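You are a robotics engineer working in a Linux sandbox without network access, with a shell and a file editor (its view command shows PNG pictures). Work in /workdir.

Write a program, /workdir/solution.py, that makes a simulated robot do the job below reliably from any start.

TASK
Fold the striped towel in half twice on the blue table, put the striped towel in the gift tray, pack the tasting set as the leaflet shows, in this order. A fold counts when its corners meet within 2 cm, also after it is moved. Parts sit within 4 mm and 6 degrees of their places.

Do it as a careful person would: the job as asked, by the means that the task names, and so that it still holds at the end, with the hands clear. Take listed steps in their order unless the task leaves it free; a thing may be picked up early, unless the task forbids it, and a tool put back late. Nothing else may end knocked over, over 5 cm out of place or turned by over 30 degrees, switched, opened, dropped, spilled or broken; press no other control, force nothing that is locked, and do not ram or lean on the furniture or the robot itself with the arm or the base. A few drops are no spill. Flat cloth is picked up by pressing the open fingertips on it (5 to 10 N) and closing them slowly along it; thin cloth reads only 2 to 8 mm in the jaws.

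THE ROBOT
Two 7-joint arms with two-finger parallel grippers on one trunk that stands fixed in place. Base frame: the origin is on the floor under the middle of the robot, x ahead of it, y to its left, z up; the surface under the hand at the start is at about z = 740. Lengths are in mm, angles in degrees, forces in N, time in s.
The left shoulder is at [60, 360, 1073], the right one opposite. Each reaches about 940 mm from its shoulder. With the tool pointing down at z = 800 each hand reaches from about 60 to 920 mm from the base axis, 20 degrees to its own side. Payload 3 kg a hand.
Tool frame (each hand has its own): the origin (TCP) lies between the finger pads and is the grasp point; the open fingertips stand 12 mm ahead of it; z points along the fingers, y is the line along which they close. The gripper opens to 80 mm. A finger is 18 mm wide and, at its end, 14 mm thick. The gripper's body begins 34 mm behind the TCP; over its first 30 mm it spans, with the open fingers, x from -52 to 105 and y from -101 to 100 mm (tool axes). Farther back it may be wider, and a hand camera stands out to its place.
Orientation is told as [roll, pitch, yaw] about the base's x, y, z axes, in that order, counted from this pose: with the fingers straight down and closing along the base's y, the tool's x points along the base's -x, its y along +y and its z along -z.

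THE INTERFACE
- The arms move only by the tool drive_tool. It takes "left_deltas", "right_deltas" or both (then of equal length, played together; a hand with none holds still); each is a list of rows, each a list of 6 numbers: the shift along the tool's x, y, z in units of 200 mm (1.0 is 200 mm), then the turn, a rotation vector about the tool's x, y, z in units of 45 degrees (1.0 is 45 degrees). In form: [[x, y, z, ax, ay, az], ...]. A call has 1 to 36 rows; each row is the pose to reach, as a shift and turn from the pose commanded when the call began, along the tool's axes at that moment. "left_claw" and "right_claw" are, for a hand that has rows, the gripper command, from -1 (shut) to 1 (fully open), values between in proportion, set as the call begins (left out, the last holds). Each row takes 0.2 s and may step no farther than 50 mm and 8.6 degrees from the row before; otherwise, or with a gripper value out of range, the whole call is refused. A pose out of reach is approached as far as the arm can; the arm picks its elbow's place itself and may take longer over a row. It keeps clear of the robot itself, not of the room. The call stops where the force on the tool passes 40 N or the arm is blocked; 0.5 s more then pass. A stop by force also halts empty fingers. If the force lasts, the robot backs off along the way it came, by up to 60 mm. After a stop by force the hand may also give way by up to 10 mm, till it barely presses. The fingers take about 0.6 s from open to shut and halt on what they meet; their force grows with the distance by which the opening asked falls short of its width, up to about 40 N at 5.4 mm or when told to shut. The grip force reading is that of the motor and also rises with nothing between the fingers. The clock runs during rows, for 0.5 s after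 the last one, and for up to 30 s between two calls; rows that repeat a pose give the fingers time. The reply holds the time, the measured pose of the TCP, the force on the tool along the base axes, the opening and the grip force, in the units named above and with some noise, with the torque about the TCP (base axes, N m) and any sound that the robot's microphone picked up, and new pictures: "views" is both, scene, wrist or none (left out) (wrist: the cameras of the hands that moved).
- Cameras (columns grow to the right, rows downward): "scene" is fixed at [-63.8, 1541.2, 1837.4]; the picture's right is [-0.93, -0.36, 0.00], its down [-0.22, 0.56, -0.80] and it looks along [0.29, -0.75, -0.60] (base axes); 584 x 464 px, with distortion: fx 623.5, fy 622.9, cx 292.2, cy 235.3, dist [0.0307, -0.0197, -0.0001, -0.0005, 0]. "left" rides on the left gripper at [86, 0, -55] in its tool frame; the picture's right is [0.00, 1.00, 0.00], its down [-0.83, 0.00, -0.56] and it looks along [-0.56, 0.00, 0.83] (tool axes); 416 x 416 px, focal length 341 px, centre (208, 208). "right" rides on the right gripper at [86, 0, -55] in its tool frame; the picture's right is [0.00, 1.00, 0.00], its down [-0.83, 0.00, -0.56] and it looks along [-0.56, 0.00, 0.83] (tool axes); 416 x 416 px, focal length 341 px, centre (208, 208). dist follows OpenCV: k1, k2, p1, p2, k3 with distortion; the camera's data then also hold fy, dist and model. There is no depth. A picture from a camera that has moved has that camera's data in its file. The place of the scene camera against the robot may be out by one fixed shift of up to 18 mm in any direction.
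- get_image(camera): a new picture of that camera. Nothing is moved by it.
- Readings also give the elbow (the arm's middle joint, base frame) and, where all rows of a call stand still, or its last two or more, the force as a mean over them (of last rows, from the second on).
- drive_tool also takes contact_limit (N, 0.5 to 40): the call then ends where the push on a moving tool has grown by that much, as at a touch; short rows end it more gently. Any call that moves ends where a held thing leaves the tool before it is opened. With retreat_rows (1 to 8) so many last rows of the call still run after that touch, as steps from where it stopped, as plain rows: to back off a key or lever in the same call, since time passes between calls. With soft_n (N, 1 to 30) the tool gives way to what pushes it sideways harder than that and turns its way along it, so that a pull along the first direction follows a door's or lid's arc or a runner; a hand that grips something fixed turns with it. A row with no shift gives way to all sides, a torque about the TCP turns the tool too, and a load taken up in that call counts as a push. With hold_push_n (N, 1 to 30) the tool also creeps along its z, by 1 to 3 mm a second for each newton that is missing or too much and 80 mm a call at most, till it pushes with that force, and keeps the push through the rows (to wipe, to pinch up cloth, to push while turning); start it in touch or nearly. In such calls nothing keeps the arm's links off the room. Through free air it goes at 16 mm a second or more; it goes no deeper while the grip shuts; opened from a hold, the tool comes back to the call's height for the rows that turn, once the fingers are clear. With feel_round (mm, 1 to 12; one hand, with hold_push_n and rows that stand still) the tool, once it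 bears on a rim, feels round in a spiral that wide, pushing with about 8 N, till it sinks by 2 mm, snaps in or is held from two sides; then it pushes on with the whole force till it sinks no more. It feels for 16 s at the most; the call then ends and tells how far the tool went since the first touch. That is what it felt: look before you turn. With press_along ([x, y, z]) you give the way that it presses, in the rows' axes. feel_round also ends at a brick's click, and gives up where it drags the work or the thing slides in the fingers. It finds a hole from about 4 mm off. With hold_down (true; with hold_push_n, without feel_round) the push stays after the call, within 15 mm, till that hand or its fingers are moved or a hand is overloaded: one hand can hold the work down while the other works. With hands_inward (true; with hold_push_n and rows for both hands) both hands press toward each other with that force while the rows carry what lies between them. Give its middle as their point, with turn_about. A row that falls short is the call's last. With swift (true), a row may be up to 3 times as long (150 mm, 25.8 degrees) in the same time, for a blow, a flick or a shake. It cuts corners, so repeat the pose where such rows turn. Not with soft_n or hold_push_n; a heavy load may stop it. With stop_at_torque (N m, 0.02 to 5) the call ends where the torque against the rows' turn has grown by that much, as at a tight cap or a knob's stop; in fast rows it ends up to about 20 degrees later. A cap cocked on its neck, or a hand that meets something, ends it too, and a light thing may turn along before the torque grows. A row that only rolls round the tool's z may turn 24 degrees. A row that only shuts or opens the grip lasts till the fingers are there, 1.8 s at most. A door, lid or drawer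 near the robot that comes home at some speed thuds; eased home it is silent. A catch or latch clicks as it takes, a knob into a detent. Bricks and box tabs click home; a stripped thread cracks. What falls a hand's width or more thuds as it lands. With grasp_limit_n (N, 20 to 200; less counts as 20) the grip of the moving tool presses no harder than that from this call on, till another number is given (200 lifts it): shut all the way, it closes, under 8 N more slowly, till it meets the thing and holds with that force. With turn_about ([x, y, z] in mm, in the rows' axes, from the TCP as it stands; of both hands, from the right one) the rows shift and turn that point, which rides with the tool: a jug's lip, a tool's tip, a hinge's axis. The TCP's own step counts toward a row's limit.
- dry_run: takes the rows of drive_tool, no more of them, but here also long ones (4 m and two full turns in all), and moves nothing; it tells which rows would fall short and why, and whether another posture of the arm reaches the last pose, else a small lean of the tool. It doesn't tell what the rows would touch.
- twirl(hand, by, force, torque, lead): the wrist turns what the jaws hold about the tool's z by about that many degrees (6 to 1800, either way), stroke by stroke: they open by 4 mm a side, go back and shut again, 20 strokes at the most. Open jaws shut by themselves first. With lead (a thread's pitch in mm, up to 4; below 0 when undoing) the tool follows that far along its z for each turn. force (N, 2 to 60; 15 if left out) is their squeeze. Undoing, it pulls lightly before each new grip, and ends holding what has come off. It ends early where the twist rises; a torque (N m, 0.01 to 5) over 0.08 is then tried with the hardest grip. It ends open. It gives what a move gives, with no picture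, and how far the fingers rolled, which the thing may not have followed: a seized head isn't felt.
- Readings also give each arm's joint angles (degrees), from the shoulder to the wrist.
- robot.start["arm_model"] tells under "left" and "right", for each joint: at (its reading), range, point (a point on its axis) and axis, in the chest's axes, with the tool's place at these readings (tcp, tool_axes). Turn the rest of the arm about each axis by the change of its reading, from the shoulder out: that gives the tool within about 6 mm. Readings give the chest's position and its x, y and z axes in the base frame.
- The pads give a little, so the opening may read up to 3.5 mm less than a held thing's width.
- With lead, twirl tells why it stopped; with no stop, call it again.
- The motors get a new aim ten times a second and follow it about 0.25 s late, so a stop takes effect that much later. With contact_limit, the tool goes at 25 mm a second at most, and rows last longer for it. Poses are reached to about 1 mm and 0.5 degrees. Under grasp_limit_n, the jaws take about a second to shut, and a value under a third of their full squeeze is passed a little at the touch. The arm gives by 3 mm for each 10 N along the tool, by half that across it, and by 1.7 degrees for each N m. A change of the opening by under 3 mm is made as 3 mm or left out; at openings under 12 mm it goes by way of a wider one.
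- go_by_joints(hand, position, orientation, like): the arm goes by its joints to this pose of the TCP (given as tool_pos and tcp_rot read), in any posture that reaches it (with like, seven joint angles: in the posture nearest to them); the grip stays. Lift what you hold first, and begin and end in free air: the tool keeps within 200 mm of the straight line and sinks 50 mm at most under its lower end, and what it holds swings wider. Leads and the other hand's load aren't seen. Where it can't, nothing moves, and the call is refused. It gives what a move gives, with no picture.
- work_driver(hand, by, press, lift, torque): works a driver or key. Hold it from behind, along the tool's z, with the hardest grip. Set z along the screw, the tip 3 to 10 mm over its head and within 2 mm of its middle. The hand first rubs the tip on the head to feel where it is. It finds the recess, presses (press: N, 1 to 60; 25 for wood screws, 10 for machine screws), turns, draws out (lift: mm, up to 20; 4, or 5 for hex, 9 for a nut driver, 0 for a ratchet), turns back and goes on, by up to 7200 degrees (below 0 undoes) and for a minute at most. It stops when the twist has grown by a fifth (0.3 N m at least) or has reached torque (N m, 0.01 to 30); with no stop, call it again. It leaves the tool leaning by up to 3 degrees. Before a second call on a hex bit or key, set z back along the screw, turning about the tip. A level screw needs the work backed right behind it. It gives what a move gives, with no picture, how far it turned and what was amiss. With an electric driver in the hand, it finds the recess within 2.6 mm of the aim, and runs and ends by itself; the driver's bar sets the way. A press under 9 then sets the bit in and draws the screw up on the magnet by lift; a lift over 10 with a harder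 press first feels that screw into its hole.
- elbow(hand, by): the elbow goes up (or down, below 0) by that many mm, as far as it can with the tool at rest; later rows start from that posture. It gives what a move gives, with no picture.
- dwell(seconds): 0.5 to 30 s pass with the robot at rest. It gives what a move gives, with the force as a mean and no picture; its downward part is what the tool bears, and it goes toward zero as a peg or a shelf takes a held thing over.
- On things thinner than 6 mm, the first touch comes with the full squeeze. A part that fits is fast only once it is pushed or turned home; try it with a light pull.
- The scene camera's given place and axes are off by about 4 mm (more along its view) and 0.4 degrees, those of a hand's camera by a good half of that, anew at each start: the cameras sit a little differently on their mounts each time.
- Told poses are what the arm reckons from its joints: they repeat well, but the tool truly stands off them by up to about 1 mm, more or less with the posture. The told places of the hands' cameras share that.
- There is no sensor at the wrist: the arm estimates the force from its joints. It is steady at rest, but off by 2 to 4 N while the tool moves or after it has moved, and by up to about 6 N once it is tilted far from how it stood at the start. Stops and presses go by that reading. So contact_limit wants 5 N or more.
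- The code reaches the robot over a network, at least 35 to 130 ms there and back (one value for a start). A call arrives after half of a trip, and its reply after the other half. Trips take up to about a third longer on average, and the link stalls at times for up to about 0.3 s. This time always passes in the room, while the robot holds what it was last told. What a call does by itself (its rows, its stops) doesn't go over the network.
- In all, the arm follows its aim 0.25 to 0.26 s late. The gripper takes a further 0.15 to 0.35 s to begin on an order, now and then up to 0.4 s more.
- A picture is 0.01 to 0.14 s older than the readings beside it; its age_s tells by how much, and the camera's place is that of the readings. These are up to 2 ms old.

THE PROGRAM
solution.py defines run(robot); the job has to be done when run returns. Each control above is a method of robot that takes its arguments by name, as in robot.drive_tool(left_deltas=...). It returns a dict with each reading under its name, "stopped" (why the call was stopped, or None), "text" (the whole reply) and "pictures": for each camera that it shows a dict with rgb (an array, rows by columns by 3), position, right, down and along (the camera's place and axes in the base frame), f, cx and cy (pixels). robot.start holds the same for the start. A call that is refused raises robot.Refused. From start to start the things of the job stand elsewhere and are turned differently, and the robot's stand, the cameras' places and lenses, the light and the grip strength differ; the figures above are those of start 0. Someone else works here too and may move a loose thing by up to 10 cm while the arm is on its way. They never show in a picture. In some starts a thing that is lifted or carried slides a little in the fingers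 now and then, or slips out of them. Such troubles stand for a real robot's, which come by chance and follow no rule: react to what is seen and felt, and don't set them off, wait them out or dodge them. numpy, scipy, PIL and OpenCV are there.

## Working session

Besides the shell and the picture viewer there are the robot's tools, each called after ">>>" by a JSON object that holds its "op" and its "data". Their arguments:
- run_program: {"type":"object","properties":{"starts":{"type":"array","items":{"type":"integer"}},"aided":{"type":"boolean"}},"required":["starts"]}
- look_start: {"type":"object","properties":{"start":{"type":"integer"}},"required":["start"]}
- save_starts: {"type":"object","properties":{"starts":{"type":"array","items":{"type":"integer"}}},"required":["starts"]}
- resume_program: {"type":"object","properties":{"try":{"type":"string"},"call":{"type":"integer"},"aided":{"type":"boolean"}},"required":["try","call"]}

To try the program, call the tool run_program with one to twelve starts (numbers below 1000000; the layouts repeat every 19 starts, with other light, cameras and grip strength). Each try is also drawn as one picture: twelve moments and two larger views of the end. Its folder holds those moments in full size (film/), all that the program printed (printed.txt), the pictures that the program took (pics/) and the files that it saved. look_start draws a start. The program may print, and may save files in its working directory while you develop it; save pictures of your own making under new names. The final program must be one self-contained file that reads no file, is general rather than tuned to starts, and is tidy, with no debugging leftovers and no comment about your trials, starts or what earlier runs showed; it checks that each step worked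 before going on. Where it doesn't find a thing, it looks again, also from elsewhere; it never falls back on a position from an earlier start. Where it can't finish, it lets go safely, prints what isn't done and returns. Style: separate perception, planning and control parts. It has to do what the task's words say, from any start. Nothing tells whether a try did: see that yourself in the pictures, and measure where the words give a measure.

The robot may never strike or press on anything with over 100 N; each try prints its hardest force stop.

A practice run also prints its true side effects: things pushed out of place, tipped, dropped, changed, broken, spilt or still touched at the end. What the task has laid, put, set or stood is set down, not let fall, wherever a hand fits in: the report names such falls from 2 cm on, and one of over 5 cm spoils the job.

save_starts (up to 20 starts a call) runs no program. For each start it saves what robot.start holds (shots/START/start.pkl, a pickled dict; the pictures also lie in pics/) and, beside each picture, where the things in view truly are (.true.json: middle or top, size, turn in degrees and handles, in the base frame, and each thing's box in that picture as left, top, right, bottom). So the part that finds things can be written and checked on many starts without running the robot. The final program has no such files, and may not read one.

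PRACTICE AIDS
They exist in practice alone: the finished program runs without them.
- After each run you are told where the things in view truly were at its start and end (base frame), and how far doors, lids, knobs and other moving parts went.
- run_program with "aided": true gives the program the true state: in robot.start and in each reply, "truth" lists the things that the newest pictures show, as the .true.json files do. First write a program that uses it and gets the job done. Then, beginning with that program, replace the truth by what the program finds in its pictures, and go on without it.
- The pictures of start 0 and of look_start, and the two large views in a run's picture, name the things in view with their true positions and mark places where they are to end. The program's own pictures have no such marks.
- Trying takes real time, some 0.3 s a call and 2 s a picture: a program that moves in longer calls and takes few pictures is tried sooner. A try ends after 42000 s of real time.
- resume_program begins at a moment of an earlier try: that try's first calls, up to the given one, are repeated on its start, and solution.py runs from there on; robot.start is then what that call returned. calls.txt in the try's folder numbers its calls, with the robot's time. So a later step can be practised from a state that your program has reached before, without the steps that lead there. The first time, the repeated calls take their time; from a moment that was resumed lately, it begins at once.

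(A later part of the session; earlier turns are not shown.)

```bash
cd /workdir && cat src/j_job.py
```

```text
# ======================================================================================
# The job
# ======================================================================================

class Worker:
    """Gets the hands about the table and finds out what is on it."""

    def __init__(self, robot):
        self.rig, self.scene = Rig(robot), None
        self.held = {}  # by hand, the part in its jaws, in the tool's axes
        self.lost_at = {}  # by name, where a part was last

    def way(self, hand, goal):
        start = self.rig.pose(hand)
        points, lowest = hand_points(70), np.clip(min(start[0][2], goal[0][2]) - TABLE, 110, 200)
        if hand in self.held:
            points, lowest = np.vstack([points, hull(self.held[hand])]), 0
        return route(self.scene, hand, start, goal, points, lowest)

    def go(self, goals, **options):
        self.rig.move({hand: self.way(hand, goal) for hand, goal in goals.items()}, **options)

    def rest(self, hand, aside=0.0):
        """Takes an empty hand out of the way, to its own side."""
        contorted, aside = self.rig.is_contorted(hand), max(aside, SIDE[hand] * self.rig.pose(hand)[0][1])
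        pose = rest_pose(hand, aside, 340 if contorted else 240)
        try:
            self.go({hand: pose})
        except OutOfReach:
            contorted = True
        if contorted:
            self.rig.straighten(hand, pose[0])

    def travel(self, hand, goal, **options):
        """Takes one hand anywhere; the other makes room first."""
        if self.rig.is_contorted(hand) and hand not in self.held:
            self.rest(hand)
        other, way = OTHER[hand], self.way(hand, goal)
        aside = max(SIDE[other] * backed(pose, back)[0][1] for pose in way for back in (0, 150)) + 330
        if SIDE[other] * self.rig.pose(other)[0][1] < aside:
            self.rest(other, aside + 25)
        self.rig.move({hand: way}, **options)

    def look_from(self, poses):
        """Views from a pair of poses that are high enough to be reached in a straight line."""
        self.rig.move({hand: [pose] for hand, pose in poses.items()}, jaws=64)
        return self.rig.look(*HANDS)

    def survey(self):
        views = []
        for ahead, aside in ((520, 295), (650, 200), (600, 450)):
            views += self.look_from({hand: look_pose(above((ahead, SIDE[hand] * aside), 0), 600, 0, 26) for hand in HANDS})
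            table = find_table(views)
            towel = table and find_cloth(views, table, 2)
            if towel is not None:
                break
        else:
            raise Trouble("the table and the towel were not found")
        for poses in survey_poses(table, strip_middle(towel)):
            views += self.look_from(poses)
        table, tray = find_table(views), find_tray(views)
        if tray is None:
            views += self.look_from(survey_poses(table, strip_middle(towel) - 150)[0])
            tray = find_tray(views)
        if tray is None:
            raise Trouble("the tray was not found")
        self.scene = Scene(views, table, tray, towel)
        self.scene.loose = self.scene.find_parts(views, 0.5)

    def watch(self, target, distance, twists):
        """Views of a point, from several sides, by the nearer hand."""
        hand, views = min(HANDS, key=lambda each: apart(target, SHOULDER[each])), []
        for twist in twists:
            self.travel(hand, watch_pose(self.scene, hand, target, distance, twist), jaws=64)
            views += self.rig.look(hand)
        return views

    def search(self, name, place, empty):
        """Looks for a part round a place, then closely at what seems to be it; notes where that was wrong."""
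        scene, views = self.scene, self.watch(above(place, 20), 450, (-25, 45))
        scene.update(scene.find_parts(views, 0.65))
        scene.loose.pop(name, None)
        for _ in range(3):
            part = scene.spot(views, name, empty)
            if part is None or part.score < 0.1:
                return
            place = centre(part)
            if part.score < 0.45 or not stands_on_table(part):
                part = scene.examine(self.watch(place, 290, (-40, 50, 140)), name, place[:2])
            if part and part.score > 0.17:
                scene.loose[name] = part
                return
            empty.append(place)

    def find(self, name):
        """Where a loose part is; if that is not known, it is looked for where it was last, then all over the table."""
        scene, empty = self.scene, []
        places = [self.lost_at[name]] if name in self.lost_at else []
        places += [(scene.table.edge + ahead, y) for y, ahead in ((350, 180), (350, 450), (0, 250), (-400, 150), (-400, 420))]
        for place in sorted(places, key=lambda each: apart(each, places[0])):
            if name not in scene.loose:
                with suppress(Trouble):
                    self.search(name, place, empty)
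        if name not in scene.loose:
            raise Trouble(f"the {name} was not found")
        return scene.loose[name]

    def watch_tray(self, twists):
        """Views of the whole tray, whose place is taken anew from them."""
        tray = self.scene.tray
        views = self.watch(above(0.3 * tray.middle + 0.7 * tray.compartment(), 15), 470, twists)
        self.scene.move_tray(find_tray(views) or tray)
        return views


class Packer(Worker):
    """Handles the parts of the tasting set."""

    def confirm(self, hand, part):
        """The exact place of a part below the hand, if it is still about there."""
        view, = self.rig.look(hand)
        if stands_on_table(part):
            exact, likeness = seek_standing(view, part)
            if likeness > 0.25 and exact.score > 0.3:
                return exact
        else:
            exact = measure_free([view], part, 1, 2)
            if exact.score > 0.4 and norm(centre(exact) - centre(part)) < 8:
                return part._replace(foot=part.foot + centre(exact) - centre(part))
        raise Trouble(f"the {part.name} is not where it should be")

    def pick(self, name, option):
        rig, hand, part = self.rig, option.hand, self.scene.loose[name]
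        self.scene.failed_grips.append((centre(part), option))
        self.travel(hand, hover_pose(part, option), jaws=opening_for(part))
        self.lost_at[name] = self.scene.loose.pop(name).foot
        part = self.confirm(hand, part)
        rig.move({hand: [hover_pose(part, option, 24)]}, 30)
        part = self.confirm(hand, part)
        pose = grip_pose(part, option)
        rig.move({hand: [hover_pose(part, option, 18)]})
        if rig.feel(hand, pose, 5) and norm(rig.pose(hand)[0] - pose[0]) > (4 if stands_on_table(part) else 10):
            raise Trouble(f"the fingers met something at the {name}")
        rig.set_jaws([hand], 0, grasp_limit_n=25)
        widths = [KINDS[name].width] if tilt(part) < 10 else [2 * section.radius for section in KINDS[name].sections]
        if all(abs(rig.gap(hand) - width + 1) > 3.5 for width in widths):
            raise Trouble(f"the jaws missed the {name}")
        held = in_tool(part, rig.pose(hand))
        self.held[hand] = held._replace(foot=held.foot - Y * centre(held)[1])
        self.scene.failed_grips.pop()
        rig.heard_snap = False

    def measure_grip(self, hand, view):
        """Checks how the part sits in the jaws."""
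        name = self.held[hand].name
        if self.rig.gap(hand) < KINDS[name].width - 6:
            raise Trouble(f"the {name} has slipped out")
        part = measure_held(view, in_base(self.held[hand], view.tool))
        if part.score < 0.3:
            raise Trouble(f"the {name} cannot be made out in the jaws")
        self.held[hand] = in_tool(part, view.tool)
        if tilt(part) > MOST_SWING:
            raise Trouble(f"the {name} has turned in the jaws")
        return self.held[hand]

    def release(self, hand, rise, opening=0.0):
        part = in_base(self.held.pop(hand), self.rig.pose(hand))
        self.lost_at[part.name] = part.foot
        self.rig.set_jaws([hand], max(self.rig.gap(hand) + 11, opening))
        self.rig.move({hand: [backed(self.rig.pose(hand), rise)]}, 25)

    def set_down(self, hand, spot):
        rig, name = self.rig, self.held[hand].name
        option = table_option(self.scene, hand, upright(name, spot), [wrist_angles(hand, rig.pose(hand))[1]])
        self.travel(hand, grip_pose(upright(name, spot, 22), option))
        held = self.measure_grip(hand, *rig.look(hand))
        rig.feel(hand, setting_pose(held, rig.pose(hand), spot - Z * 5))
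        self.scene.loose[name] = upright(name, in_base(held, rig.pose(hand)).foot)
        self.release(hand, 50)

    def lay_down(self, hand, near, angle):
        """Rests the part in the jaws on a roomy spot, as near to a tilt as may be."""
        spot = free_spot(self.scene, self.held[hand].name, near, [hand], room=165, reach=620)[0]
        pose = landing(self.scene, hand, self.held[hand], spot, angle)
        self.travel(hand, shifted(pose, Z * 22))
        self.rig.feel(hand, shifted(pose, -Z * 12))
        self.release(hand, 60, 76)

    def stand_up(self, name):
        """Takes a fallen part one step toward standing on its foot."""
        grip, angle = righting(self.scene, self.scene.loose[name])
        self.pick(name, grip)
        self.lay_down(grip.hand, self.lost_at[name], angle)

    def is_seated(self, hand):
        part = in_base(self.held[hand], self.rig.pose(hand))
        return part.foot[2] - TABLE < 0.6 * SEATS[part.name].home + 0.4 * SEATS[part.name].entry

    def insert(self, option):
        """Lowers the part in the jaws into its seat; if it catches, it feels round, and then aims anew."""
        rig, scene, hand = self.rig, self.scene, option.hand
        name = self.held[hand].name
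        seat = SEATS[name]
        for _ in range(3):
            self.travel(hand, aim_pose(name, scene.tray.hole(seat.hole), option))
            view, = rig.look(hand)
            held, target = self.measure_grip(hand, view), measure_seat(view, scene, name)
            if target.support < 0.5:
                self.free_hands()
                self.watch_tray((-25, 45))
                if seat.base:
                    self.lost_at[seat.base] = scene.packed.pop(seat.base).foot
                raise Trouble(f"the seat of the {name} is not where it should be")
            scene.move_tray(scene.tray._replace(middle=scene.tray.middle + target.values - scene.tray.hole(seat.hole)))
            over = setting_pose(held, view.tool, above(target.values, seat.entry + 4))
            rig.move({hand: [shifted(over, Z * 56), over]}, 30)
            rig.move({hand: [over]})
            rig.feel(hand, shifted(over, Z * (seat.home - seat.entry - 8)))
            if not self.is_seated(hand):
                rig.stay([hand], 2, hold_push_n=8, feel_round=2.5)
            if self.is_seated(hand):
                return
        raise Trouble(f"the {name} does not go in")

    def press_home(self, hand, lid):
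        """Presses a caddy's lid down with the fingertips, ever harder, till it snaps on."""
        rig = self.rig
        home = (lid.foot + Z * (tallness(lid.name) + 12), rig.pose(hand)[1])
        rig.move({hand: [shifted(home, Z * 16)] * 3}, jaws=20)
        rig.feel(hand, shifted(home, -Z * 3))
        if rig.pose(hand)[0][2] > home[0][2] + 5:
            raise Trouble(f"the {lid.name} lies askew")
        for push in (12, 30):
            if not rig.heard_snap:
                rig.stay([hand], 8, hold_push_n=push)
        if not rig.heard_snap:
            rig.play({hand: [shifted(rig.pose(hand), -Z * depth) for depth in np.linspace(1, 16, 16)]})
        rig.shift([hand], Z * 30)

    def finish(self, name, option):
        """Presses a part home if it needs that, and checks that it sits in its seat."""
        scene, hand, seat = self.scene, option.hand, SEATS[name]
        home = upright(name, scene.tray.hole(seat.hole), seat.home)
        if seat.snaps:
            self.press_home(hand, home)
        self.travel(hand, aim_pose(name, home.foot, option), jaws=64)
        part, _ = seek_standing(*self.rig.look(hand), home)
        if part.score < 0.5 or apart(part.foot, home.foot) > 8:
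            raise Trouble(f"the {name} is not in its seat")
        scene.packed[name] = part

    def pack(self, name):
        """Packs a part, or else brings it within reach of the hand that can."""
        scene, part = self.scene, self.scene.loose[name]
        seatings = sorted(seat_option(scene, hand, name) for hand in HANDS)
        if scene.is_home(part):
            self.travel(seatings[0].hand, hover_pose(scene.loose.pop(name), seatings[0], 40))
            return self.finish(name, seatings[0])
        for seating in seatings:
            grip = table_option(scene, seating.hand, part, [seating.pitch])
            if grip.cost < FEASIBLE / 2 and seating.cost < seatings[0].cost + FEASIBLE / 2:
                self.pick(name, grip)
                self.insert(seating)
                self.release(grip.hand, 30)
                return self.finish(name, seating)
        grip, spot = relocation(scene, name, [seatings[0].hand])
        self.pick(name, grip)
        self.set_down(grip.hand, spot)

    def still_holds(self, hand):
        """Whether a part is in the jaws, once they have had time to shut on nothing."""
        if hand in self.held:
            self.rig.stay([hand], 6)
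        return hand in self.held and self.rig.gap(hand) > 8

    def put_away(self, hand):
        """Puts the part in the jaws down: upright on a free spot, else as it hangs, else where the hand is."""
        rig, part = self.rig, in_base(self.held[hand], self.rig.pose(hand))
        with suppress(Trouble):
            if tilt(part) <= MOST_SWING:
                self.set_down(hand, free_spot(self.scene, part.name, part.foot, [hand])[0])
        with suppress(Trouble):
            if self.still_holds(hand):
                self.lay_down(hand, part.foot, 0)
        with suppress(Trouble):
            if self.still_holds(hand):
                height = underside(in_base(self.held[hand], rig.pose(hand)))
                rig.feel(hand, shifted(rig.pose(hand), -Z * (height + 5)))

    def free_hands(self):
        """Lets go of whatever is still in the jaws and lifts the open hands."""
        rig = self.rig
        for hand in HANDS:
            if self.still_holds(hand):
                self.put_away(hand)
            if hand in self.held:
                self.lost_at[self.held.pop(hand).name] = rig.pose(hand)[0]
            if rig.pose(hand)[0][2] < TABLE + 150:
                rig.set_jaws([hand], max(rig.gap(hand), 66))
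                with suppress(Trouble):
                    rig.move({hand: [backed(rig.pose(hand), 60)]}, 25)

    def keep_at(self, name, step, done):
        """Takes a step with a part till the aim is reached; after any trouble the part is found and stood up again."""
        for _ in range(12):
            part = self.find(name)
            if tilt(part) < 10 and done(part):
                return
            try:
                (step if tilt(part) < 10 else self.stand_up)(name)
            except Trouble as trouble:
                print(f"Trying again: {trouble}.")
                self.free_hands()
            if name in self.scene.packed:
                return
        raise Trouble(f"the {name} could not be handled")

    def pack_set(self):
        """Packs the missing parts in their order, going back to any that has left its seat."""
        scene = self.scene
        for _ in range(len(SEATS) + 4):
            name = next((each for each in SEATS if each not in scene.packed), None)
            if name is None:
                return
            self.keep_at(name, self.pack, lambda part: SEATS[part.name].base not in (None, *scene.packed))
        raise Trouble("the parts do not stay in their seats")


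class Folder(Packer):
    """Handles the towel."""

    def move_aside(self, name):
        """Takes a part out of the way of the folding; the other hand holds the towel down if the part touches it."""
        rig, scene = self.rig, self.scene
        part, (grip, spot) = scene.loose[name], relocation(scene, name, least_y=folding_limit(scene)[1] + 15)
        self.pick(name, grip)
        if scene.touches_towel(part):
            other, (anchor, pull) = OTHER[grip.hand], parting(scene, part)
            self.go({other: backed(anchor, 45)}, jaws=50)
            rig.press_on_cloth(other, anchor, 50, 9, hold_down=True)
            rig.shift([grip.hand], Z * 1.5, pull + Z * 1.5, step=6)
            rig.shift([grip.hand], Z * 30, step=15)
            rig.move({other: [backed(anchor, 120)]})
        self.set_down(grip.hand, spot)

    def clear_for_folding(self):
        far, left = folding_limit(self.scene)
        for name in SEATS:
            self.keep_at(name, self.move_aside, lambda part: part.foot[0] > far or part.foot[1] > left)

    def inspect_towel(self, place, folds):
        """Measures the towel, which is expected near a place and folded so often; tells how often it is."""
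        scene = self.scene
        for _ in range(3):
            self.go(close_poses(place), jaws=64)
            views = self.rig.look(*HANDS)
            scene.table = measure_edge(views, scene.table)
            corners = find_cloth(views, scene.table, 2 * 2 ** folds)
            if corners is not None and count_folds(corners) is not None:
                scene.towel = corners
                return count_folds(corners)
            place = place + (50, 0) if corners is None else corners.mean(0) + (20, 0)
        raise Trouble("the towel does not lie as it should")

    def fold_once(self):
        rig, plan = self.rig, first_fold(self.scene)
        rig.shift(["left"], Y * 120, jaws=42)
        for hand in HANDS[::-1]:
            self.go({hand: shifted(plan[hand][0], Z * 45)}, jaws=42)
            rig.pinch(hand, plan[hand][0], 42, 6)
        rig.move({hand: hang + hang[-1:] * 3 for hand, (_, hang, _) in plan.items()}, 25)
        rig.move({hand: lay for hand, (_, _, lay) in plan.items()}, 20)
        rig.set_jaws(HANDS, 40)
        rig.shift(HANDS, (0, -8, 20), Z * 170, step=25)
        rig.shift(["left"], (-60, 240, 60))
        return np.mean([lay[-1][0][:2] for _, _, lay in plan.values()], 0) + (0, STRIP_WIDTH / 2), 1

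    def draw_to_edge(self):
        """Slides the strip till its near end overhangs the table's edge."""
        rig, strip = self.rig, self.scene.towel
        pose, shift = (above(strip[:2].mean(0) + (44, 0), 1), attitude(0)), 1.04 * slide_to_edge(self.scene.table, strip)
        self.go({"left": shifted(close_poses(strip.mean(0))["left"], Y * 120), "right": shifted(pose, Z * 34)}, jaws=50)
        rig.press_on_cloth("right", pose, 50, 5)
        rig.shift(["right"], X * shift, X * shift, step=6, hold_push_n=5)
        rig.shift(["right"], Z * 60, step=25)
        return strip.mean(0) + (shift, 0), 1

    def scoop_up(self, plan):
        """Takes the overhanging end of the strip in both hands; if one misses it, it is let go again."""
        rig = self.rig
        ways_in = {hand: [shifted(scoop[0], (70, SIDE[hand] * 30, 50)), *scoop[:2]] for hand, (scoop, _, _) in plan.items()}
        rig.move({hand: way[:1] for hand, way in ways_in.items()}, jaws=80)
        rig.move({hand: way[1:] for hand, way in ways_in.items()}, 25)
        rig.move({hand: scoop[2:3] for hand, (scoop, _, _) in plan.items()}, 12)
        rig.move({hand: scoop[3:] for hand, (scoop, _, _) in plan.items()}, 6, 3)
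        for opening in plan["left"][1]:
            rig.move({hand: [rig.pose(hand), closing[opening]] for hand, (_, closing, _) in plan.items()}, 9, jaws=opening)
        if min(map(rig.gap, HANDS)) < 1.3:
            rig.set_jaws(HANDS, 80)
            rig.move({hand: way[::-1] for hand, way in ways_in.items()}, 25)
            raise Trouble("the jaws missed the towel's end")

    def fold_again(self):
        rig, strip = self.rig, self.scene.towel
        plan = second_fold(self.scene.table, strip)
        self.scoop_up(plan)
        rig.move({hand: page[:3] for hand, (_, _, page) in plan.items()}, 20)
        rig.move({hand: page[3:] for hand, (_, _, page) in plan.items()}, 15)
        far, (right, left) = strip[2:, 0].mean(), strip[2:, 1]
        ends = [blue_begins([view], far + 6, right + 8, left - 8, 2, (18, 8, 3)) for view in rig.look(*HANDS)]
        rig.move({hand: [page_landing(hand, rig.pose(hand), np.clip(end, far - 3, far + 18))]
                  for hand, end in zip(HANDS, ends)}, 12)
        rig.set_jaws(HANDS, 24)
        rig.move({hand: page_retreat(hand, rig.pose(hand)) for hand in HANDS}, 15)
        rig.move({hand: [shifted(rig.pose(hand), (0, SIDE[hand] * 70, 60))] for hand in HANDS})
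        return strip[2:].mean(0) - (PACKAGE_DEPTH / 2, 0), 2

    def let_go_of_towel(self):
        """Lowers the hands that pinch the towel, opens them and lifts them."""
        rig = self.rig
        hands = [hand for hand in HANDS if rig.gap(hand) < 12]
        if hands:
            with suppress(Trouble):
                rig.move({hand: [shifted(rig.pose(hand), Z * min(TABLE + 45 - rig.pose(hand)[0][2], 0))] for hand in hands}, 20)
            rig.set_jaws(hands, 36)
            rig.shift(hands, Z * 120)

    def fold_towel(self):
        expected = self.scene.towel.mean(0), 0
        for _ in range(9):
            folds = self.inspect_towel(*expected)
            if folds == 2:
                return
            at_edge = abs(slide_to_edge(self.scene.table, self.scene.towel)) < 3.5
            try:
                expected = self.fold_once() if folds == 0 else self.fold_again() if at_edge else self.draw_to_edge()
            except Trouble as trouble:
                print(f"Trying again: {trouble}.")
                self.let_go_of_towel()
                self.free_hands()
        raise Trouble("the towel could not be folded")

    def lay_in_tray(self):
        rig, scene = self.rig, self.scene
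        corner, facing = scene.towel[1], DIAGONAL
        for _ in range(3):
            pinch, path = drag_to_tray(scene, corner, facing)
            try:
                self.travel("right", shifted(pinch, Z * 42), jaws=56)
                rig.pinch("right", pinch, 56, 8)
                rig.move({"right": path}, 25)
            except Trouble as trouble:
                print(f"Trying again: {trouble}.")
            corner = rig.pose("right")[0]
            self.let_go_of_towel()
            views = self.watch_tray([30])
            if lies_in_tray(cloth_patch(views, scene.table, 15), scene.tray):
                return
            patch = cloth_patch(self.watch(above(corner, 10), 520, (-25, 45)), scene.table, 10)
            if patch is None:
                break
            corner = min(rectangle(patch), key=lambda each: apart(each, corner))
            facing = wrap(bearing(corner - rectangle(patch).mean(0)), -90)
        raise Trouble("the towel does not lie within the tray")

    def check_result(self):
        """Looks the tray over, and puts back a part that has left its seat."""
        scene, views = self.scene, self.watch_tray([30])
        likenesses = [paint_likeness(view) for view in views]
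        for name in sorted(set(SEATS) - {seat.base for seat in SEATS.values()}):
            if best_match(views, likenesses, scene.packed[name], 6, 1.5).score < 0.25:
                self.lost_at[name] = scene.packed.pop(name).foot
        self.pack_set()
        if not lies_in_tray(cloth_patch(views, scene.table, 15), scene.tray):
            raise Trouble("the towel no longer lies within the tray")


def run(robot):
    worker = Folder(robot)
    steps = [("look at the table", worker.survey), ("make room for folding", worker.clear_for_folding),
             ("fold the towel twice", worker.fold_towel), ("put the towel in the tray", worker.lay_in_tray),
             ("pack the tasting set", worker.pack_set), ("check the result", worker.check_result)]
    try:
        while steps:
            steps[0][1]()
            steps.pop(0)
    except (Trouble, robot.Refused) as trouble:
        print(f"Stopped: {trouble}. Not done: {', '.join(what for what, _ in steps)}.")
    if worker.scene:
        worker.free_hands()
        for hand in HANDS:
            with suppress(Trouble):
                worker.rest(hand)
```

```bash
cd /workdir && cat src/h_plan.py
```

```text
# ======================================================================================
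# Planning
# ======================================================================================

# ---------------------------------------------------------------- poses, reach and room

CLUTTER_HEIGHT = 280.0
FEASIBLE = 40.0  # the highest cost of a pose that can still be taken


def shifted(pose, shift):
    return pose[0] + shift, pose[1]


def backed(pose, distance):
    """The pose drawn back along the fingers."""
    return shifted(pose, -distance * pose[1][:, 2])


def look_pose(target, distance, yaw, pitch):
    """The pose from which the hand's camera has a point in the middle of its picture."""
    rotation = attitude(yaw, pitch)
    return target - rotation @ (CAMERA_AT + distance * CAMERA_ALONG), rotation


def twisted(hand, place, twist):
    """The yaw that is turned inward by a twist from the line that leads from a shoulder to a place."""
    return bearing(place[:2] - SHOULDER[hand]) - SIDE[hand] * twist


def wrist_angles(hand, pose):
    """The tool's twist, pitch and roll."""
    roll, pitch, yaw = Rotation.from_matrix(pose[1] @ attitude(0)).as_euler("xyz", degrees=True)
    return np.array([wrap(SIDE[hand] * (twisted(hand, pose[0], 0) - yaw), 45), pitch, roll])


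def strain(hand, pose):
    """How far a pose lies outside the arm's easy reach."""
    wrist = backed(pose, 212)[0]
    radius = apart(wrist, SHOULDER[hand])
    stretch = max(325 - radius, np.hypot(radius - 88, wrist[2] - 1073) - 690, 260 - apart(wrist, SHOULDER[OTHER[hand]]), 0)
    return stretch + 2 * max(abs(wrist_angles(hand, pose)[0] - 45) - 150, 0)


def overbend(hand, pose):
    """By how much the fingers point farther outward than the wrist bends."""
    wrist = backed(pose, 212)[0]
    forearm = 0.105 * apart(wrist, SHOULDER[hand]) + 0.07 * wrist[2] - 98
    return max(np.degrees(np.arcsin(pose[1][:2, 2] @ unit(wrist[:2] - SHOULDER[hand]))) + 4 - forearm, 0)


def overreach(hand, places):
    """How far places lie too deep in the other arm's half."""
    return np.maximum(-SIDE[hand] * places[..., 1] - 150, 0)


def lattice(xs, ys, z):
    return np.stack(np.meshgrid(xs, ys, [z]), -1).reshape(-1, 3)


def hand_points(opening):
    """Points on the underside of the hand's body, wrist, camera and fingers, in the tool's axes."""
    across = opening / 2 + np.array([0, 14, 26])
    return np.concatenate([lattice([-26, 0, 26], np.linspace(-101, 101, 9), -36), lattice([-45, 45], [-45, 45], -200),
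                           lattice([-52], [-16, 16], -33), lattice([65, 85, 105], [-14, 14], -42),
                           lattice([-11, 11], [-across[2], across[2]], -15),
                           lattice([-9, 9], np.r_[-across[:2], across[:2]], 12)])


def placed(points, pose):
    return pose[0] + points @ pose[1].T


def obstacles(scene, points, but_at=None):
    """For the tray's walls, its floor and each part: the level distances of points from it, and the z of its top."""
    parts = [(apart(points, centre(part)) - PART_RADIUS, TABLE + top(part)) for part in scene.parts(but_at)]
    return [(scene.tray.from_walls(points), TABLE + TRAY_HEIGHT), (scene.tray.outside(points), TABLE + TRAY_FLOOR), *parts]


def clutter_gap(scene, points):
    return np.maximum(scene.from_clutter(points), points[..., 2] - TABLE - CLUTTER_HEIGHT).min(-1)


def cost(scene, hand, poses, opening, but_at=None):
    """How near the worst of some poses comes to other things and to the end of the arm's reach."""
    def of(pose):
        points = placed(hand_points(opening), pose)
        gaps = [np.maximum(distances, points[:, 2] - height).min() for distances, height in obstacles(scene, points, but_at)]
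        shares = [strain(hand, pose) / 20, 1 - clutter_gap(scene, points) / 20, *(1 - np.array(gaps) / 11)]
        return FEASIBLE * (np.clip(shares, 0, None) ** 2).sum()

    return max(map(of, poses))


def route(scene, hand, start, goal, points, lowest):
    """Poses that carry the points from start to goal, round the shoulder and the clutter and low over the rest."""
    first, last = wrist_angles(hand, start), wrist_angles(hand, goal)
    inmost = min(350, apart(start[0], SHOULDER[hand]), apart(goal[0], SHOULDER[hand]))

    def level(bulge, early, late):
        pieces = max((apart(start[0], goal[0]) + bulge) / 35, np.abs(last - first).max() / 6.5 / (late - early))
        for t in np.linspace(0, 1, int(pieces) + 2):
            position = (1 - t) * start[0] + t * goal[0] - X * bulge * np.sin(np.pi * t)
            outward = position[:2] - SHOULDER[hand]
            position[:2] = SHOULDER[hand] + outward * max(1, inmost / norm(outward))
            twist, pitch, roll = first + (last - first) * np.clip((t - early) / (late - early), 0, 1)
            yield position, attitude(twisted(hand, position, twist), pitch, roll)

    def effort(poses):
        gaps = clutter_gap(scene, np.array([placed(points, pose) for pose in poses]))
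        return len(poses) + ((30 - gaps).clip(0) ** 2).sum() / 15

    def rise(pose):
        under = placed(points, pose)
        floor = np.max([np.where(distances < 15, height, TABLE) for distances, height in obstacles(scene, under)], 0)
        return max((floor + 18 - under[:, 2]).max(), TABLE + lowest - pose[0][2])

    poses = min((list(level(bulge, *spell)) for bulge in (0, 70, 140) for spell in ((0, 1), (0, 0.5), (0.5, 1))), key=effort)
    needed = np.array([pose[0][2] + rise(pose) for pose in poses])
    needed[[0, -1]] = np.maximum(needed[[0, -1]], (start[0][2], goal[0][2]))
    slope = max(22, abs(goal[0][2] - start[0][2]) / len(poses))
    steps = np.abs(np.subtract.outer(np.arange(len(poses)), np.arange(len(poses))))
    heights = (needed - slope * (steps - 1).clip(0)).max(1)
    return [(np.r_[position[:2], height], rotation) for (position, rotation), height in zip(poses, heights)] + [goal]


def rest_pose(hand, aside, height=260.0):
    """A relaxed pose, some way out to the hand's own side."""
    place = np.array([400.0, SIDE[hand] * max(aside, 400.0)])
    return above(place, height), attitude(twisted(hand, place, 0))


def survey_poses(table, towel_y):
    """Pairs of poses from which the table is seen from different sides."""
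    return [{hand: look_pose(above((table.edge + ahead, towel_y + SIDE[hand] * aside), 0), 560, SIDE[hand] * yaw, 8)
             for hand in HANDS} for ahead, aside, yaw in ((390, 400, 45), (260, 300, -45))]


def close_poses(place):
    """A pair of poses from which the towel is seen from both sides."""
    return {hand: look_pose(above(place + (30, SIDE[hand] * 120), 0), 420, -SIDE[hand] * 20, 12) for hand in HANDS}


def watch_pose(scene, hand, target, distance, twist):
    """The easiest pose, near a given twist, from which a point is seen."""
    poses = [look_pose(target, distance, twisted(hand, target, twist + more), pitch)
             for pitch in (12, 22, 0, 34, -12, 46) for more in (0, 40, 90)]
    return min(poses, key=lambda pose: cost(scene, hand, [pose], 64))


# ---------------------------------------------------------------- handling the parts

Option = namedtuple("Option", "cost hand yaw pitch")
TWISTS, LEANS = range(-100, 200, 10), (0, -12, 12, -24, 24, 35)
LEAN_OVER = 49  # as far as the hand can lean near the table
MOST_SWING = 22  # how far a part may have turned in the jaws and still be set down upright
HOVER = 80.0  # the tool's height over a part from which that is measured


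def opening_for(part):
    return 76 if tilt(part) > 10 else max(KINDS[part.name].width + 14, 40)


def grip_pose(part, option):
    """The pose in which the jaws hold a part, near its upper end."""
    along, lean = KINDS[part.name].grip, np.sin(np.radians(option.pitch))
    point = part.foot + part.axes[:, 2] * (along if tilt(part) < 120 else tallness(part.name) - along)
    point = point + 6 * lean * heading(option.yaw) * (tilt(part) > 10)
    return above(point, max(point[2] - TABLE, underside(part) + 15) + 9 * abs(lean)), attitude(option.yaw, option.pitch)


def hover_pose(part, option, height=HOVER):
    pose = grip_pose(part, option)
    return backed(pose, TABLE + top(part) - pose[0][2] + height)


def aim_pose(name, place, option):
    """The pose from which both a part in the jaws and its seat are in view."""
    pose = grip_pose(upright(name, place, SEATS[name].entry + 62), option)
    return shifted(pose, -36 * pose[1][:, 0])


def rated_grip(scene, part, hand, yaw, pitch):
    option = Option(0, hand, yaw, pitch)
    poses = [grip_pose(part, option), hover_pose(part, option)]
    effort = overreach(hand, part.foot) + 4 * overbend(hand, poses[0]) + 0.02 * abs(wrist_angles(hand, poses[0])[0] - 20)
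    failures = sum(apart(place, centre(part)) < 30 and other.hand == hand and abs(wrap(other.yaw - yaw)) < 35
                   for place, other in scene.failed_grips)
    crowding = cost(scene, hand, poses, opening_for(part), centre(part))
    return option._replace(cost=crowding + effort + 0.4 * abs(pitch) + 10 * failures)


def table_option(scene, hand, part, pitches=LEANS):
    """The best way to take an upright part or to set it down."""
    return min(rated_grip(scene, part, hand, twisted(hand, part.foot, twist), pitch) for twist in TWISTS for pitch in pitches)


def seat_option(scene, hand, name):
    """The best way to put a part in its seat."""
    def rated(twist, pitch):
        option = Option(0, hand, twisted(hand, place, twist), pitch)
        home = grip_pose(part, option)
        crowding = cost(scene, hand, [home, shifted(home, Z * 70), aim_pose(name, place, option)], opening_for(part) - 4, place)
        askew = abs(wrap(option.yaw - scene.tray.row, 0, 180))
        return option._replace(cost=crowding + 0.25 * overreach(hand, place) + abs(pitch) + 0.05 * askew + 0.02 * abs(twist - 20))

    place = scene.tray.hole(SEATS[name].hole)
    part = upright(name, place, SEATS[name].home)
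    return min(rated(twist, pitch) for twist in TWISTS for pitch in LEANS[:3])


def free_spot(scene, name, near, hands, least_y=-np.inf, room=110.0, reach=720.0):
    """A place for a part, as near to another as may be, that some hands reach; and what it lacks."""
    table, places = scene.table, MAP[::6, ::6].reshape(-1, 3)
    x, y = places[:, 0], places[:, 1]
    lacks = [table.edge + room - 40 - x, table.right + room - 50 - y, y - table.left + room - 50, least_y - y,
             room + 30 - scene.from_clutter(places), room - scene.tray.outside(places)]
    for hand in hands:
        radii = apart(places, SHOULDER[hand])
        lacks += [360 - radii, radii - reach, overreach(hand, places - SIDE[hand] * Y * 30)]
    lacks += [room - apart(places, centre(part)) for part in scene.parts() if part.name != name]
    lack = np.clip(lacks, 0, None).sum(0)
    best = np.argmin(apart(places, near) + 20 * lack)
    return places[best], lack[best]


def relocation(scene, name, hands=(), least_y=-np.inf):
    """How to take an upright part, and where to stand it so that some hands reach it."""
    part, plans = scene.loose[name], []
    for hand in HANDS:
        option = table_option(scene, hand, part)
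        spot, lack = free_spot(scene, name, part.foot, {hand, *hands}, least_y)
        plans.append((option.cost + lack, option, spot))
    return min(plans, key=lambda plan: plan[0])[1:]


def righting(scene, part):
    """How to take a fallen part, and the tilt toward which to turn it.

    Where there is room, the hand leans toward its top to take it and back to put it down, which turns it
    toward upright. Else the part is only laid where there is such room.
    """
    angle, pointing = tilt(part), bearing(part.axes[:, 2])
    yaws = np.arange(0, 360, 15) if angle > 170 else pointing + np.array([0, 180])
    grips = [rated_grip(scene, part, hand, yaw, pitch) for hand in HANDS for yaw in yaws for pitch in (*LEANS, LEAN_OVER)]
    raising = [grip for grip in grips if grip.cost < FEASIBLE and grip.pitch >= min(angle - 30, LEAN_OVER)
               and (angle > 170 or grip.yaw == pointing)]
    return (min(raising), 0) if raising else (min(grips), min(KINDS[part.name].tilts, key=lambda each: abs(each - angle)))


def landing(scene, hand, held, spot, angle):
    """The pose that rests the part in the jaws on a spot, as near to a tilt as the table lets the hand lean."""
    def resting_pose(twist, lean):
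        rotation = attitude(twisted(hand, spot, twist), lean)
        return resting(held.name, spot[:2], 0, rotation @ held.axes).foot - rotation @ held.foot, rotation

    def lift(pose):
        return max(TABLE + 2 - placed(hand_points(60), pose)[:, 2].min(), 0)

    def shortfall(lean):
        pose = resting_pose(0, lean)
        return abs(tilt(in_base(held, pose)) - angle) + lift(pose) ** 2 / 3

    def awkwardness(twist):
        pose = resting_pose(twist, lean)
        part = in_base(held, pose)
        onward = rated_grip(scene, part, hand, bearing(part.axes[:, 2]), LEAN_OVER).cost if tilt(part) > 45 else 0
        return cost(scene, hand, [pose, backed(pose, 60)], 76) + 4 * overbend(hand, pose) + onward + 0.03 * abs(twist - 120)

    lean = min(range(-45, LEAN_OVER), key=shortfall)
    pose = resting_pose(min(TWISTS, key=awkwardness), lean)
    return shifted(pose, Z * lift(pose))


def in_tool(part, pose):
    return part._replace(foot=(part.foot - pose[0]) @ pose[1], axes=pose[1].T @ part.axes)


def in_base(part, pose):
    return part._replace(foot=placed(part.foot, pose), axes=pose[1] @ part.axes)


def setting_pose(held, pose, foot):
    """The pose, turned as little as may be from another, that stands the part in the jaws upright on a point."""
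    axis = np.cross(pose[1] @ held.axes[:, 2], Z)
    rotation = Rotation.from_rotvec(axis / np.sinc(np.arcsin(norm(axis)) / np.pi)).as_matrix() @ pose[1]
    return foot - rotation @ held.foot, rotation


# ---------------------------------------------------------------- folding the towel

PINCH_INSET, STRIP_SETBACK, OVERHANG, DRAG_HEIGHT = 8.0, 35.0, 15.0, 70.0
DIAGONAL = -127.0  # the way from the folded towel's open corner to its closed one
PAGE_YAW = {"left": -90.0, "right": 90.0}


def strip_middle(towel):
    """The y at which the towel is folded: near where it lies, and where both hands get at the table's edge."""
    return float(np.clip(towel[:, 1].mean() - 10, -25, 30))


def folding_limit(scene):
    """The x and y up to which folding needs the table clear."""
    far, left = scene.towel.max(0)
    return np.array([max(scene.table.edge + 440, far + 100), max(strip_middle(scene.towel) + 215, left + 35)])


def parting(scene, part):
    """Where one hand holds the towel down, and the level pull by which the other frees a part that touches it."""
    outward = bearing(part.foot[:2] - scene.towel.mean(0))

    def crowding(swerve):
        end = part.foot + 70 * heading(outward + swerve)
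        gaps = [apart(end, centre(other)) for other in scene.parts(part.foot)]
        return 0.1 * abs(swerve) - min(*gaps, scene.from_clutter(end) - 40, 110)

    anchor = above(part.foot - 175 * heading(outward), 0), attitude(outward, -12)
    return anchor, 70 * heading(outward + min(range(-40, 41, 20), key=crowding))


def middle_line(towel):
    """The direction and the ends of the open towel's middle line, whether or not a corner is crumpled."""
    yaw = np.median([wrap(bearing(edge), 0, 90) for edge in np.roll(towel, -1, 0) - towel])
    along, across = (towel @ turn(Z, yaw)[:2, :2]).T
    middle = np.median(across - np.array([1, -1, -1, 1]) * (TOWEL_WIDTH / 2 - 2))
    return yaw, [above(end.mean() * heading(yaw) + middle * heading(yaw + 90), 0) for end in (along[:2], along[2:])]


def first_fold(scene):
    """Both hands pinch the middle line, lift the towel till its halves hang together, and lay it down sideways.

    Gives for each hand the pinch, the path that hangs the towel and the path that lays it.
    """
    yaw, (near, far) = middle_line(scene.towel)
    inward, left = heading(yaw) * PINCH_INSET, heading(yaw + 90) * 1.5
    pinches = {"right": near + inward + left, "left": far - inward + left}
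    landing = above((scene.table.edge + STRIP_SETBACK + PINCH_INSET, strip_middle(scene.towel) - STRIP_WIDTH / 2), 0)
    ends = {"right": landing, "left": landing + X * apart(*pinches.values())}

    def awkwardness(lean):
        poses = [(pinches["left"] + Z * 12, attitude(yaw, lean)), (ends["left"] + Z * 19, attitude(0, lean))]
        return max(strain("left", pose) ** 2 / 10 - min(clutter_gap(scene, placed(hand_points(42), pose)), 0)
                   for pose in poses) - lean

    lean = min(range(0, -24, -4), key=awkwardness)
    leans = {"left": lean, "right": lean if strain("right", (landing, attitude(0, lean))) == 0 else 0}
    plan, width = {}, STRIP_WIDTH
    for hand in HANDS:
        pinch = (pinches[hand], attitude(yaw, leans[hand]))
        path = [(ends[hand] + (0, back, height), attitude(0, leans[hand])) for back, height in
                ((width + 67, width + 25), (width + 52, width + 8), (width - 30, width - 14), (52, 72), (18, 35), (0, 19))]
        plan[hand] = pinch, [shifted(pinch, Z * 72), shifted(pinch, Z * (width + 27)), path[0]], path[1:]
    return plan


def slide_to_edge(table, strip):
    """How far along x the strip has to go for its near end to overhang the table's edge."""
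    return table.edge - OVERHANG + TOWEL_DEPTH - strip[2:, 0].mean()


def page_pose(hand, x, y, height, lean):
    """A pose with the jaws closing along x, their tips leaning forward."""
    return above((x, y), height), turn(Y, -lean) @ attitude(PAGE_YAW[hand])


def fingertip_pose(hand, x, y, height, lean, opening):
    """The page pose that brings the lower fingertip to a place."""
    position, rotation = page_pose(hand, x, y, height, lean)
    return position + turn(Y, -lean) @ (opening / 2, 0, 12), rotation


def second_fold(table, strip):
    """Both hands scoop up the end that overhangs the table's edge and turn it over like a page.

    Gives for each hand the fingertip's path, the poses in which the jaws close to each opening, and the page's path.
    """
    edge, far = table.edge, strip[2:, 0].mean()
    crease, drift = far - PACKAGE_DEPTH, strip[2, 1] - strip[1, 1] + 6.5
    plan = {}
    for hand, y in (("left", strip[:2, 1].mean() + 77), ("right", strip[:2, 1].mean() - 72)):
        scoop = [fingertip_pose(hand, edge + x, y, height, lean, 80) for x, height, lean in
                 ((-26, 100, 18), (-26, 25, 18), (-20, -18, 18), (-8, -18, 18), (0, 0, 26), (6, 14, 30))]
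        closing = {opening: fingertip_pose(hand, edge + 7, y, height, 30, opening)
                   for opening, height in ((50, 17), (24, 19), (0, 20))}
        page = [page_pose(hand, x, y + share * drift, height, lean) for x, share, height, lean in
                ((edge + 35, 0.3, 72, 20), (crease - 30, 0.6, 129, 8), (crease + 19, 1, 144, 0),
                 (crease + 69, 1, 116, -13), (far - 35, 1, 69, -22))]
        plan[hand] = scoop, closing, page
    return plan


def page_landing(hand, pose, far):
    """The pose that lays the page's end on the far end of the lower half."""
    return page_pose(hand, far - 15, pose[0][1], 28, -22)


def page_retreat(hand, pose):
    """The path on which the opened jaws leave the laid page."""
    x, y, height = pose[0] - Z * TABLE
    return [page_pose(hand, x + ahead, y, height + up, lean) for ahead, up, lean in ((22, 4, -22), (24, 40, -11), (-40, 150, 0))]


def trail(start, facing, controls):
    """A pinch pulled along a cubic curve: its places, the way the towel then points, and how slantwise it is pulled."""
    t = np.linspace(0, 1, 41)[:, None]
    places = (1 - t) ** 3 * start + 3 * t * (1 - t) * ((1 - t) * controls[0] + t * controls[1]) + t ** 3 * controls[2]
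    facings, slants = [facing], []
    for step in np.diff(places, axis=0):
        slants.append(np.radians(wrap(bearing(step) - facings[-1])))
        facings.append(facings[-1] + np.degrees(slants[-1] - 2 * np.arctan(np.tan(slants[-1] / 2) * np.exp(-norm(step) / 130))))
    return places[1:], np.array(facings[1:]), np.array(slants)


def best_trail(scene, start, facing, final):
    """The gentlest trail that ends with the towel in the compartment, pointing a given way; and how bad it is."""
    def badness(values):
        places, facings, slants = trail(start, facing, [values[:2], values[2:], end])
        lengths, radii = apart(places, np.vstack([start, places[:-1]])), apart(places, SHOULDER["right"])
        x, middle, edge = places[:, 0], places[:, 0] - 100 * heading(facings)[:, 0], scene.table.edge
        excess = [315 - radii, radii - 780, edge + 40 - x, edge + 100 - middle,
                  x - max(end[0], edge + 340), middle - max(end[0] + 100, edge + 310)]
        return (facings[-1] - final) ** 2 + lengths @ (0.02 + 0.1 * slants ** 4) + (np.clip(excess, 0, None) ** 2).mean(1).sum()

    ends = [scene.tray.compartment() + reach * heading(final)[:2] for reach in (100, 94, 88)]
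    end = min(ends, key=lambda place: cost(scene, "right", [dragging_pose(place, 60, final, 12)], 36) // 10)
    guesses = [np.r_[start + 100 * heading(outset)[:2], end - 150 * heading(final)[:2]] for outset in (facing, -60)]
    fits = [minimize(badness, guess, method="Nelder-Mead", options={"maxfev": 400, "xatol": 2, "fatol": 0.2}) for guess in guesses]
    best = min(fits, key=lambda fit: fit.fun)
    return best.fun, *trail(start, facing, [best.x[:2], best.x[2:], end])[:2]


def dragging_pose(place, height, facing, lean=0.0):
    """The pose of the hand that holds the corner of the towel; it turns along with it as far as the wrist can."""
    return above(place, height), attitude(min(facing + 180, twisted("right", place, 180)), lean)


def drag_to_tray(scene, corner, facing):
    """The right hand pinches the closed corner and draws the folded towel, which trails it, into the compartment.

    Gives the pinch and the path.
    """
    start, final = corner - 16 * heading(facing)[:2], wrap(scene.tray.row + DIAGONAL, -90, 180)
    _, places, facings = min((best_trail(scene, start, facing, final + about) for about in (0, 180)), key=lambda each: each[0])
    gone = np.cumsum(apart(places, np.vstack([start, places[:-1]])))
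    left = gone[-1] - gone
    heights, leans = np.minimum(np.minimum(25 + 0.8 * gone, DRAG_HEIGHT), 40 + 0.5 * left), 12 * (1 - left / 150).clip(0)
    path = list(map(dragging_pose, places, heights, facings, leans))
    pinch = dragging_pose(start, 22 if scene.tray.covers(start, 35) else 3, facing)
    return pinch, path[1::2] + [shifted(path[-1], -Z * 11)]
```

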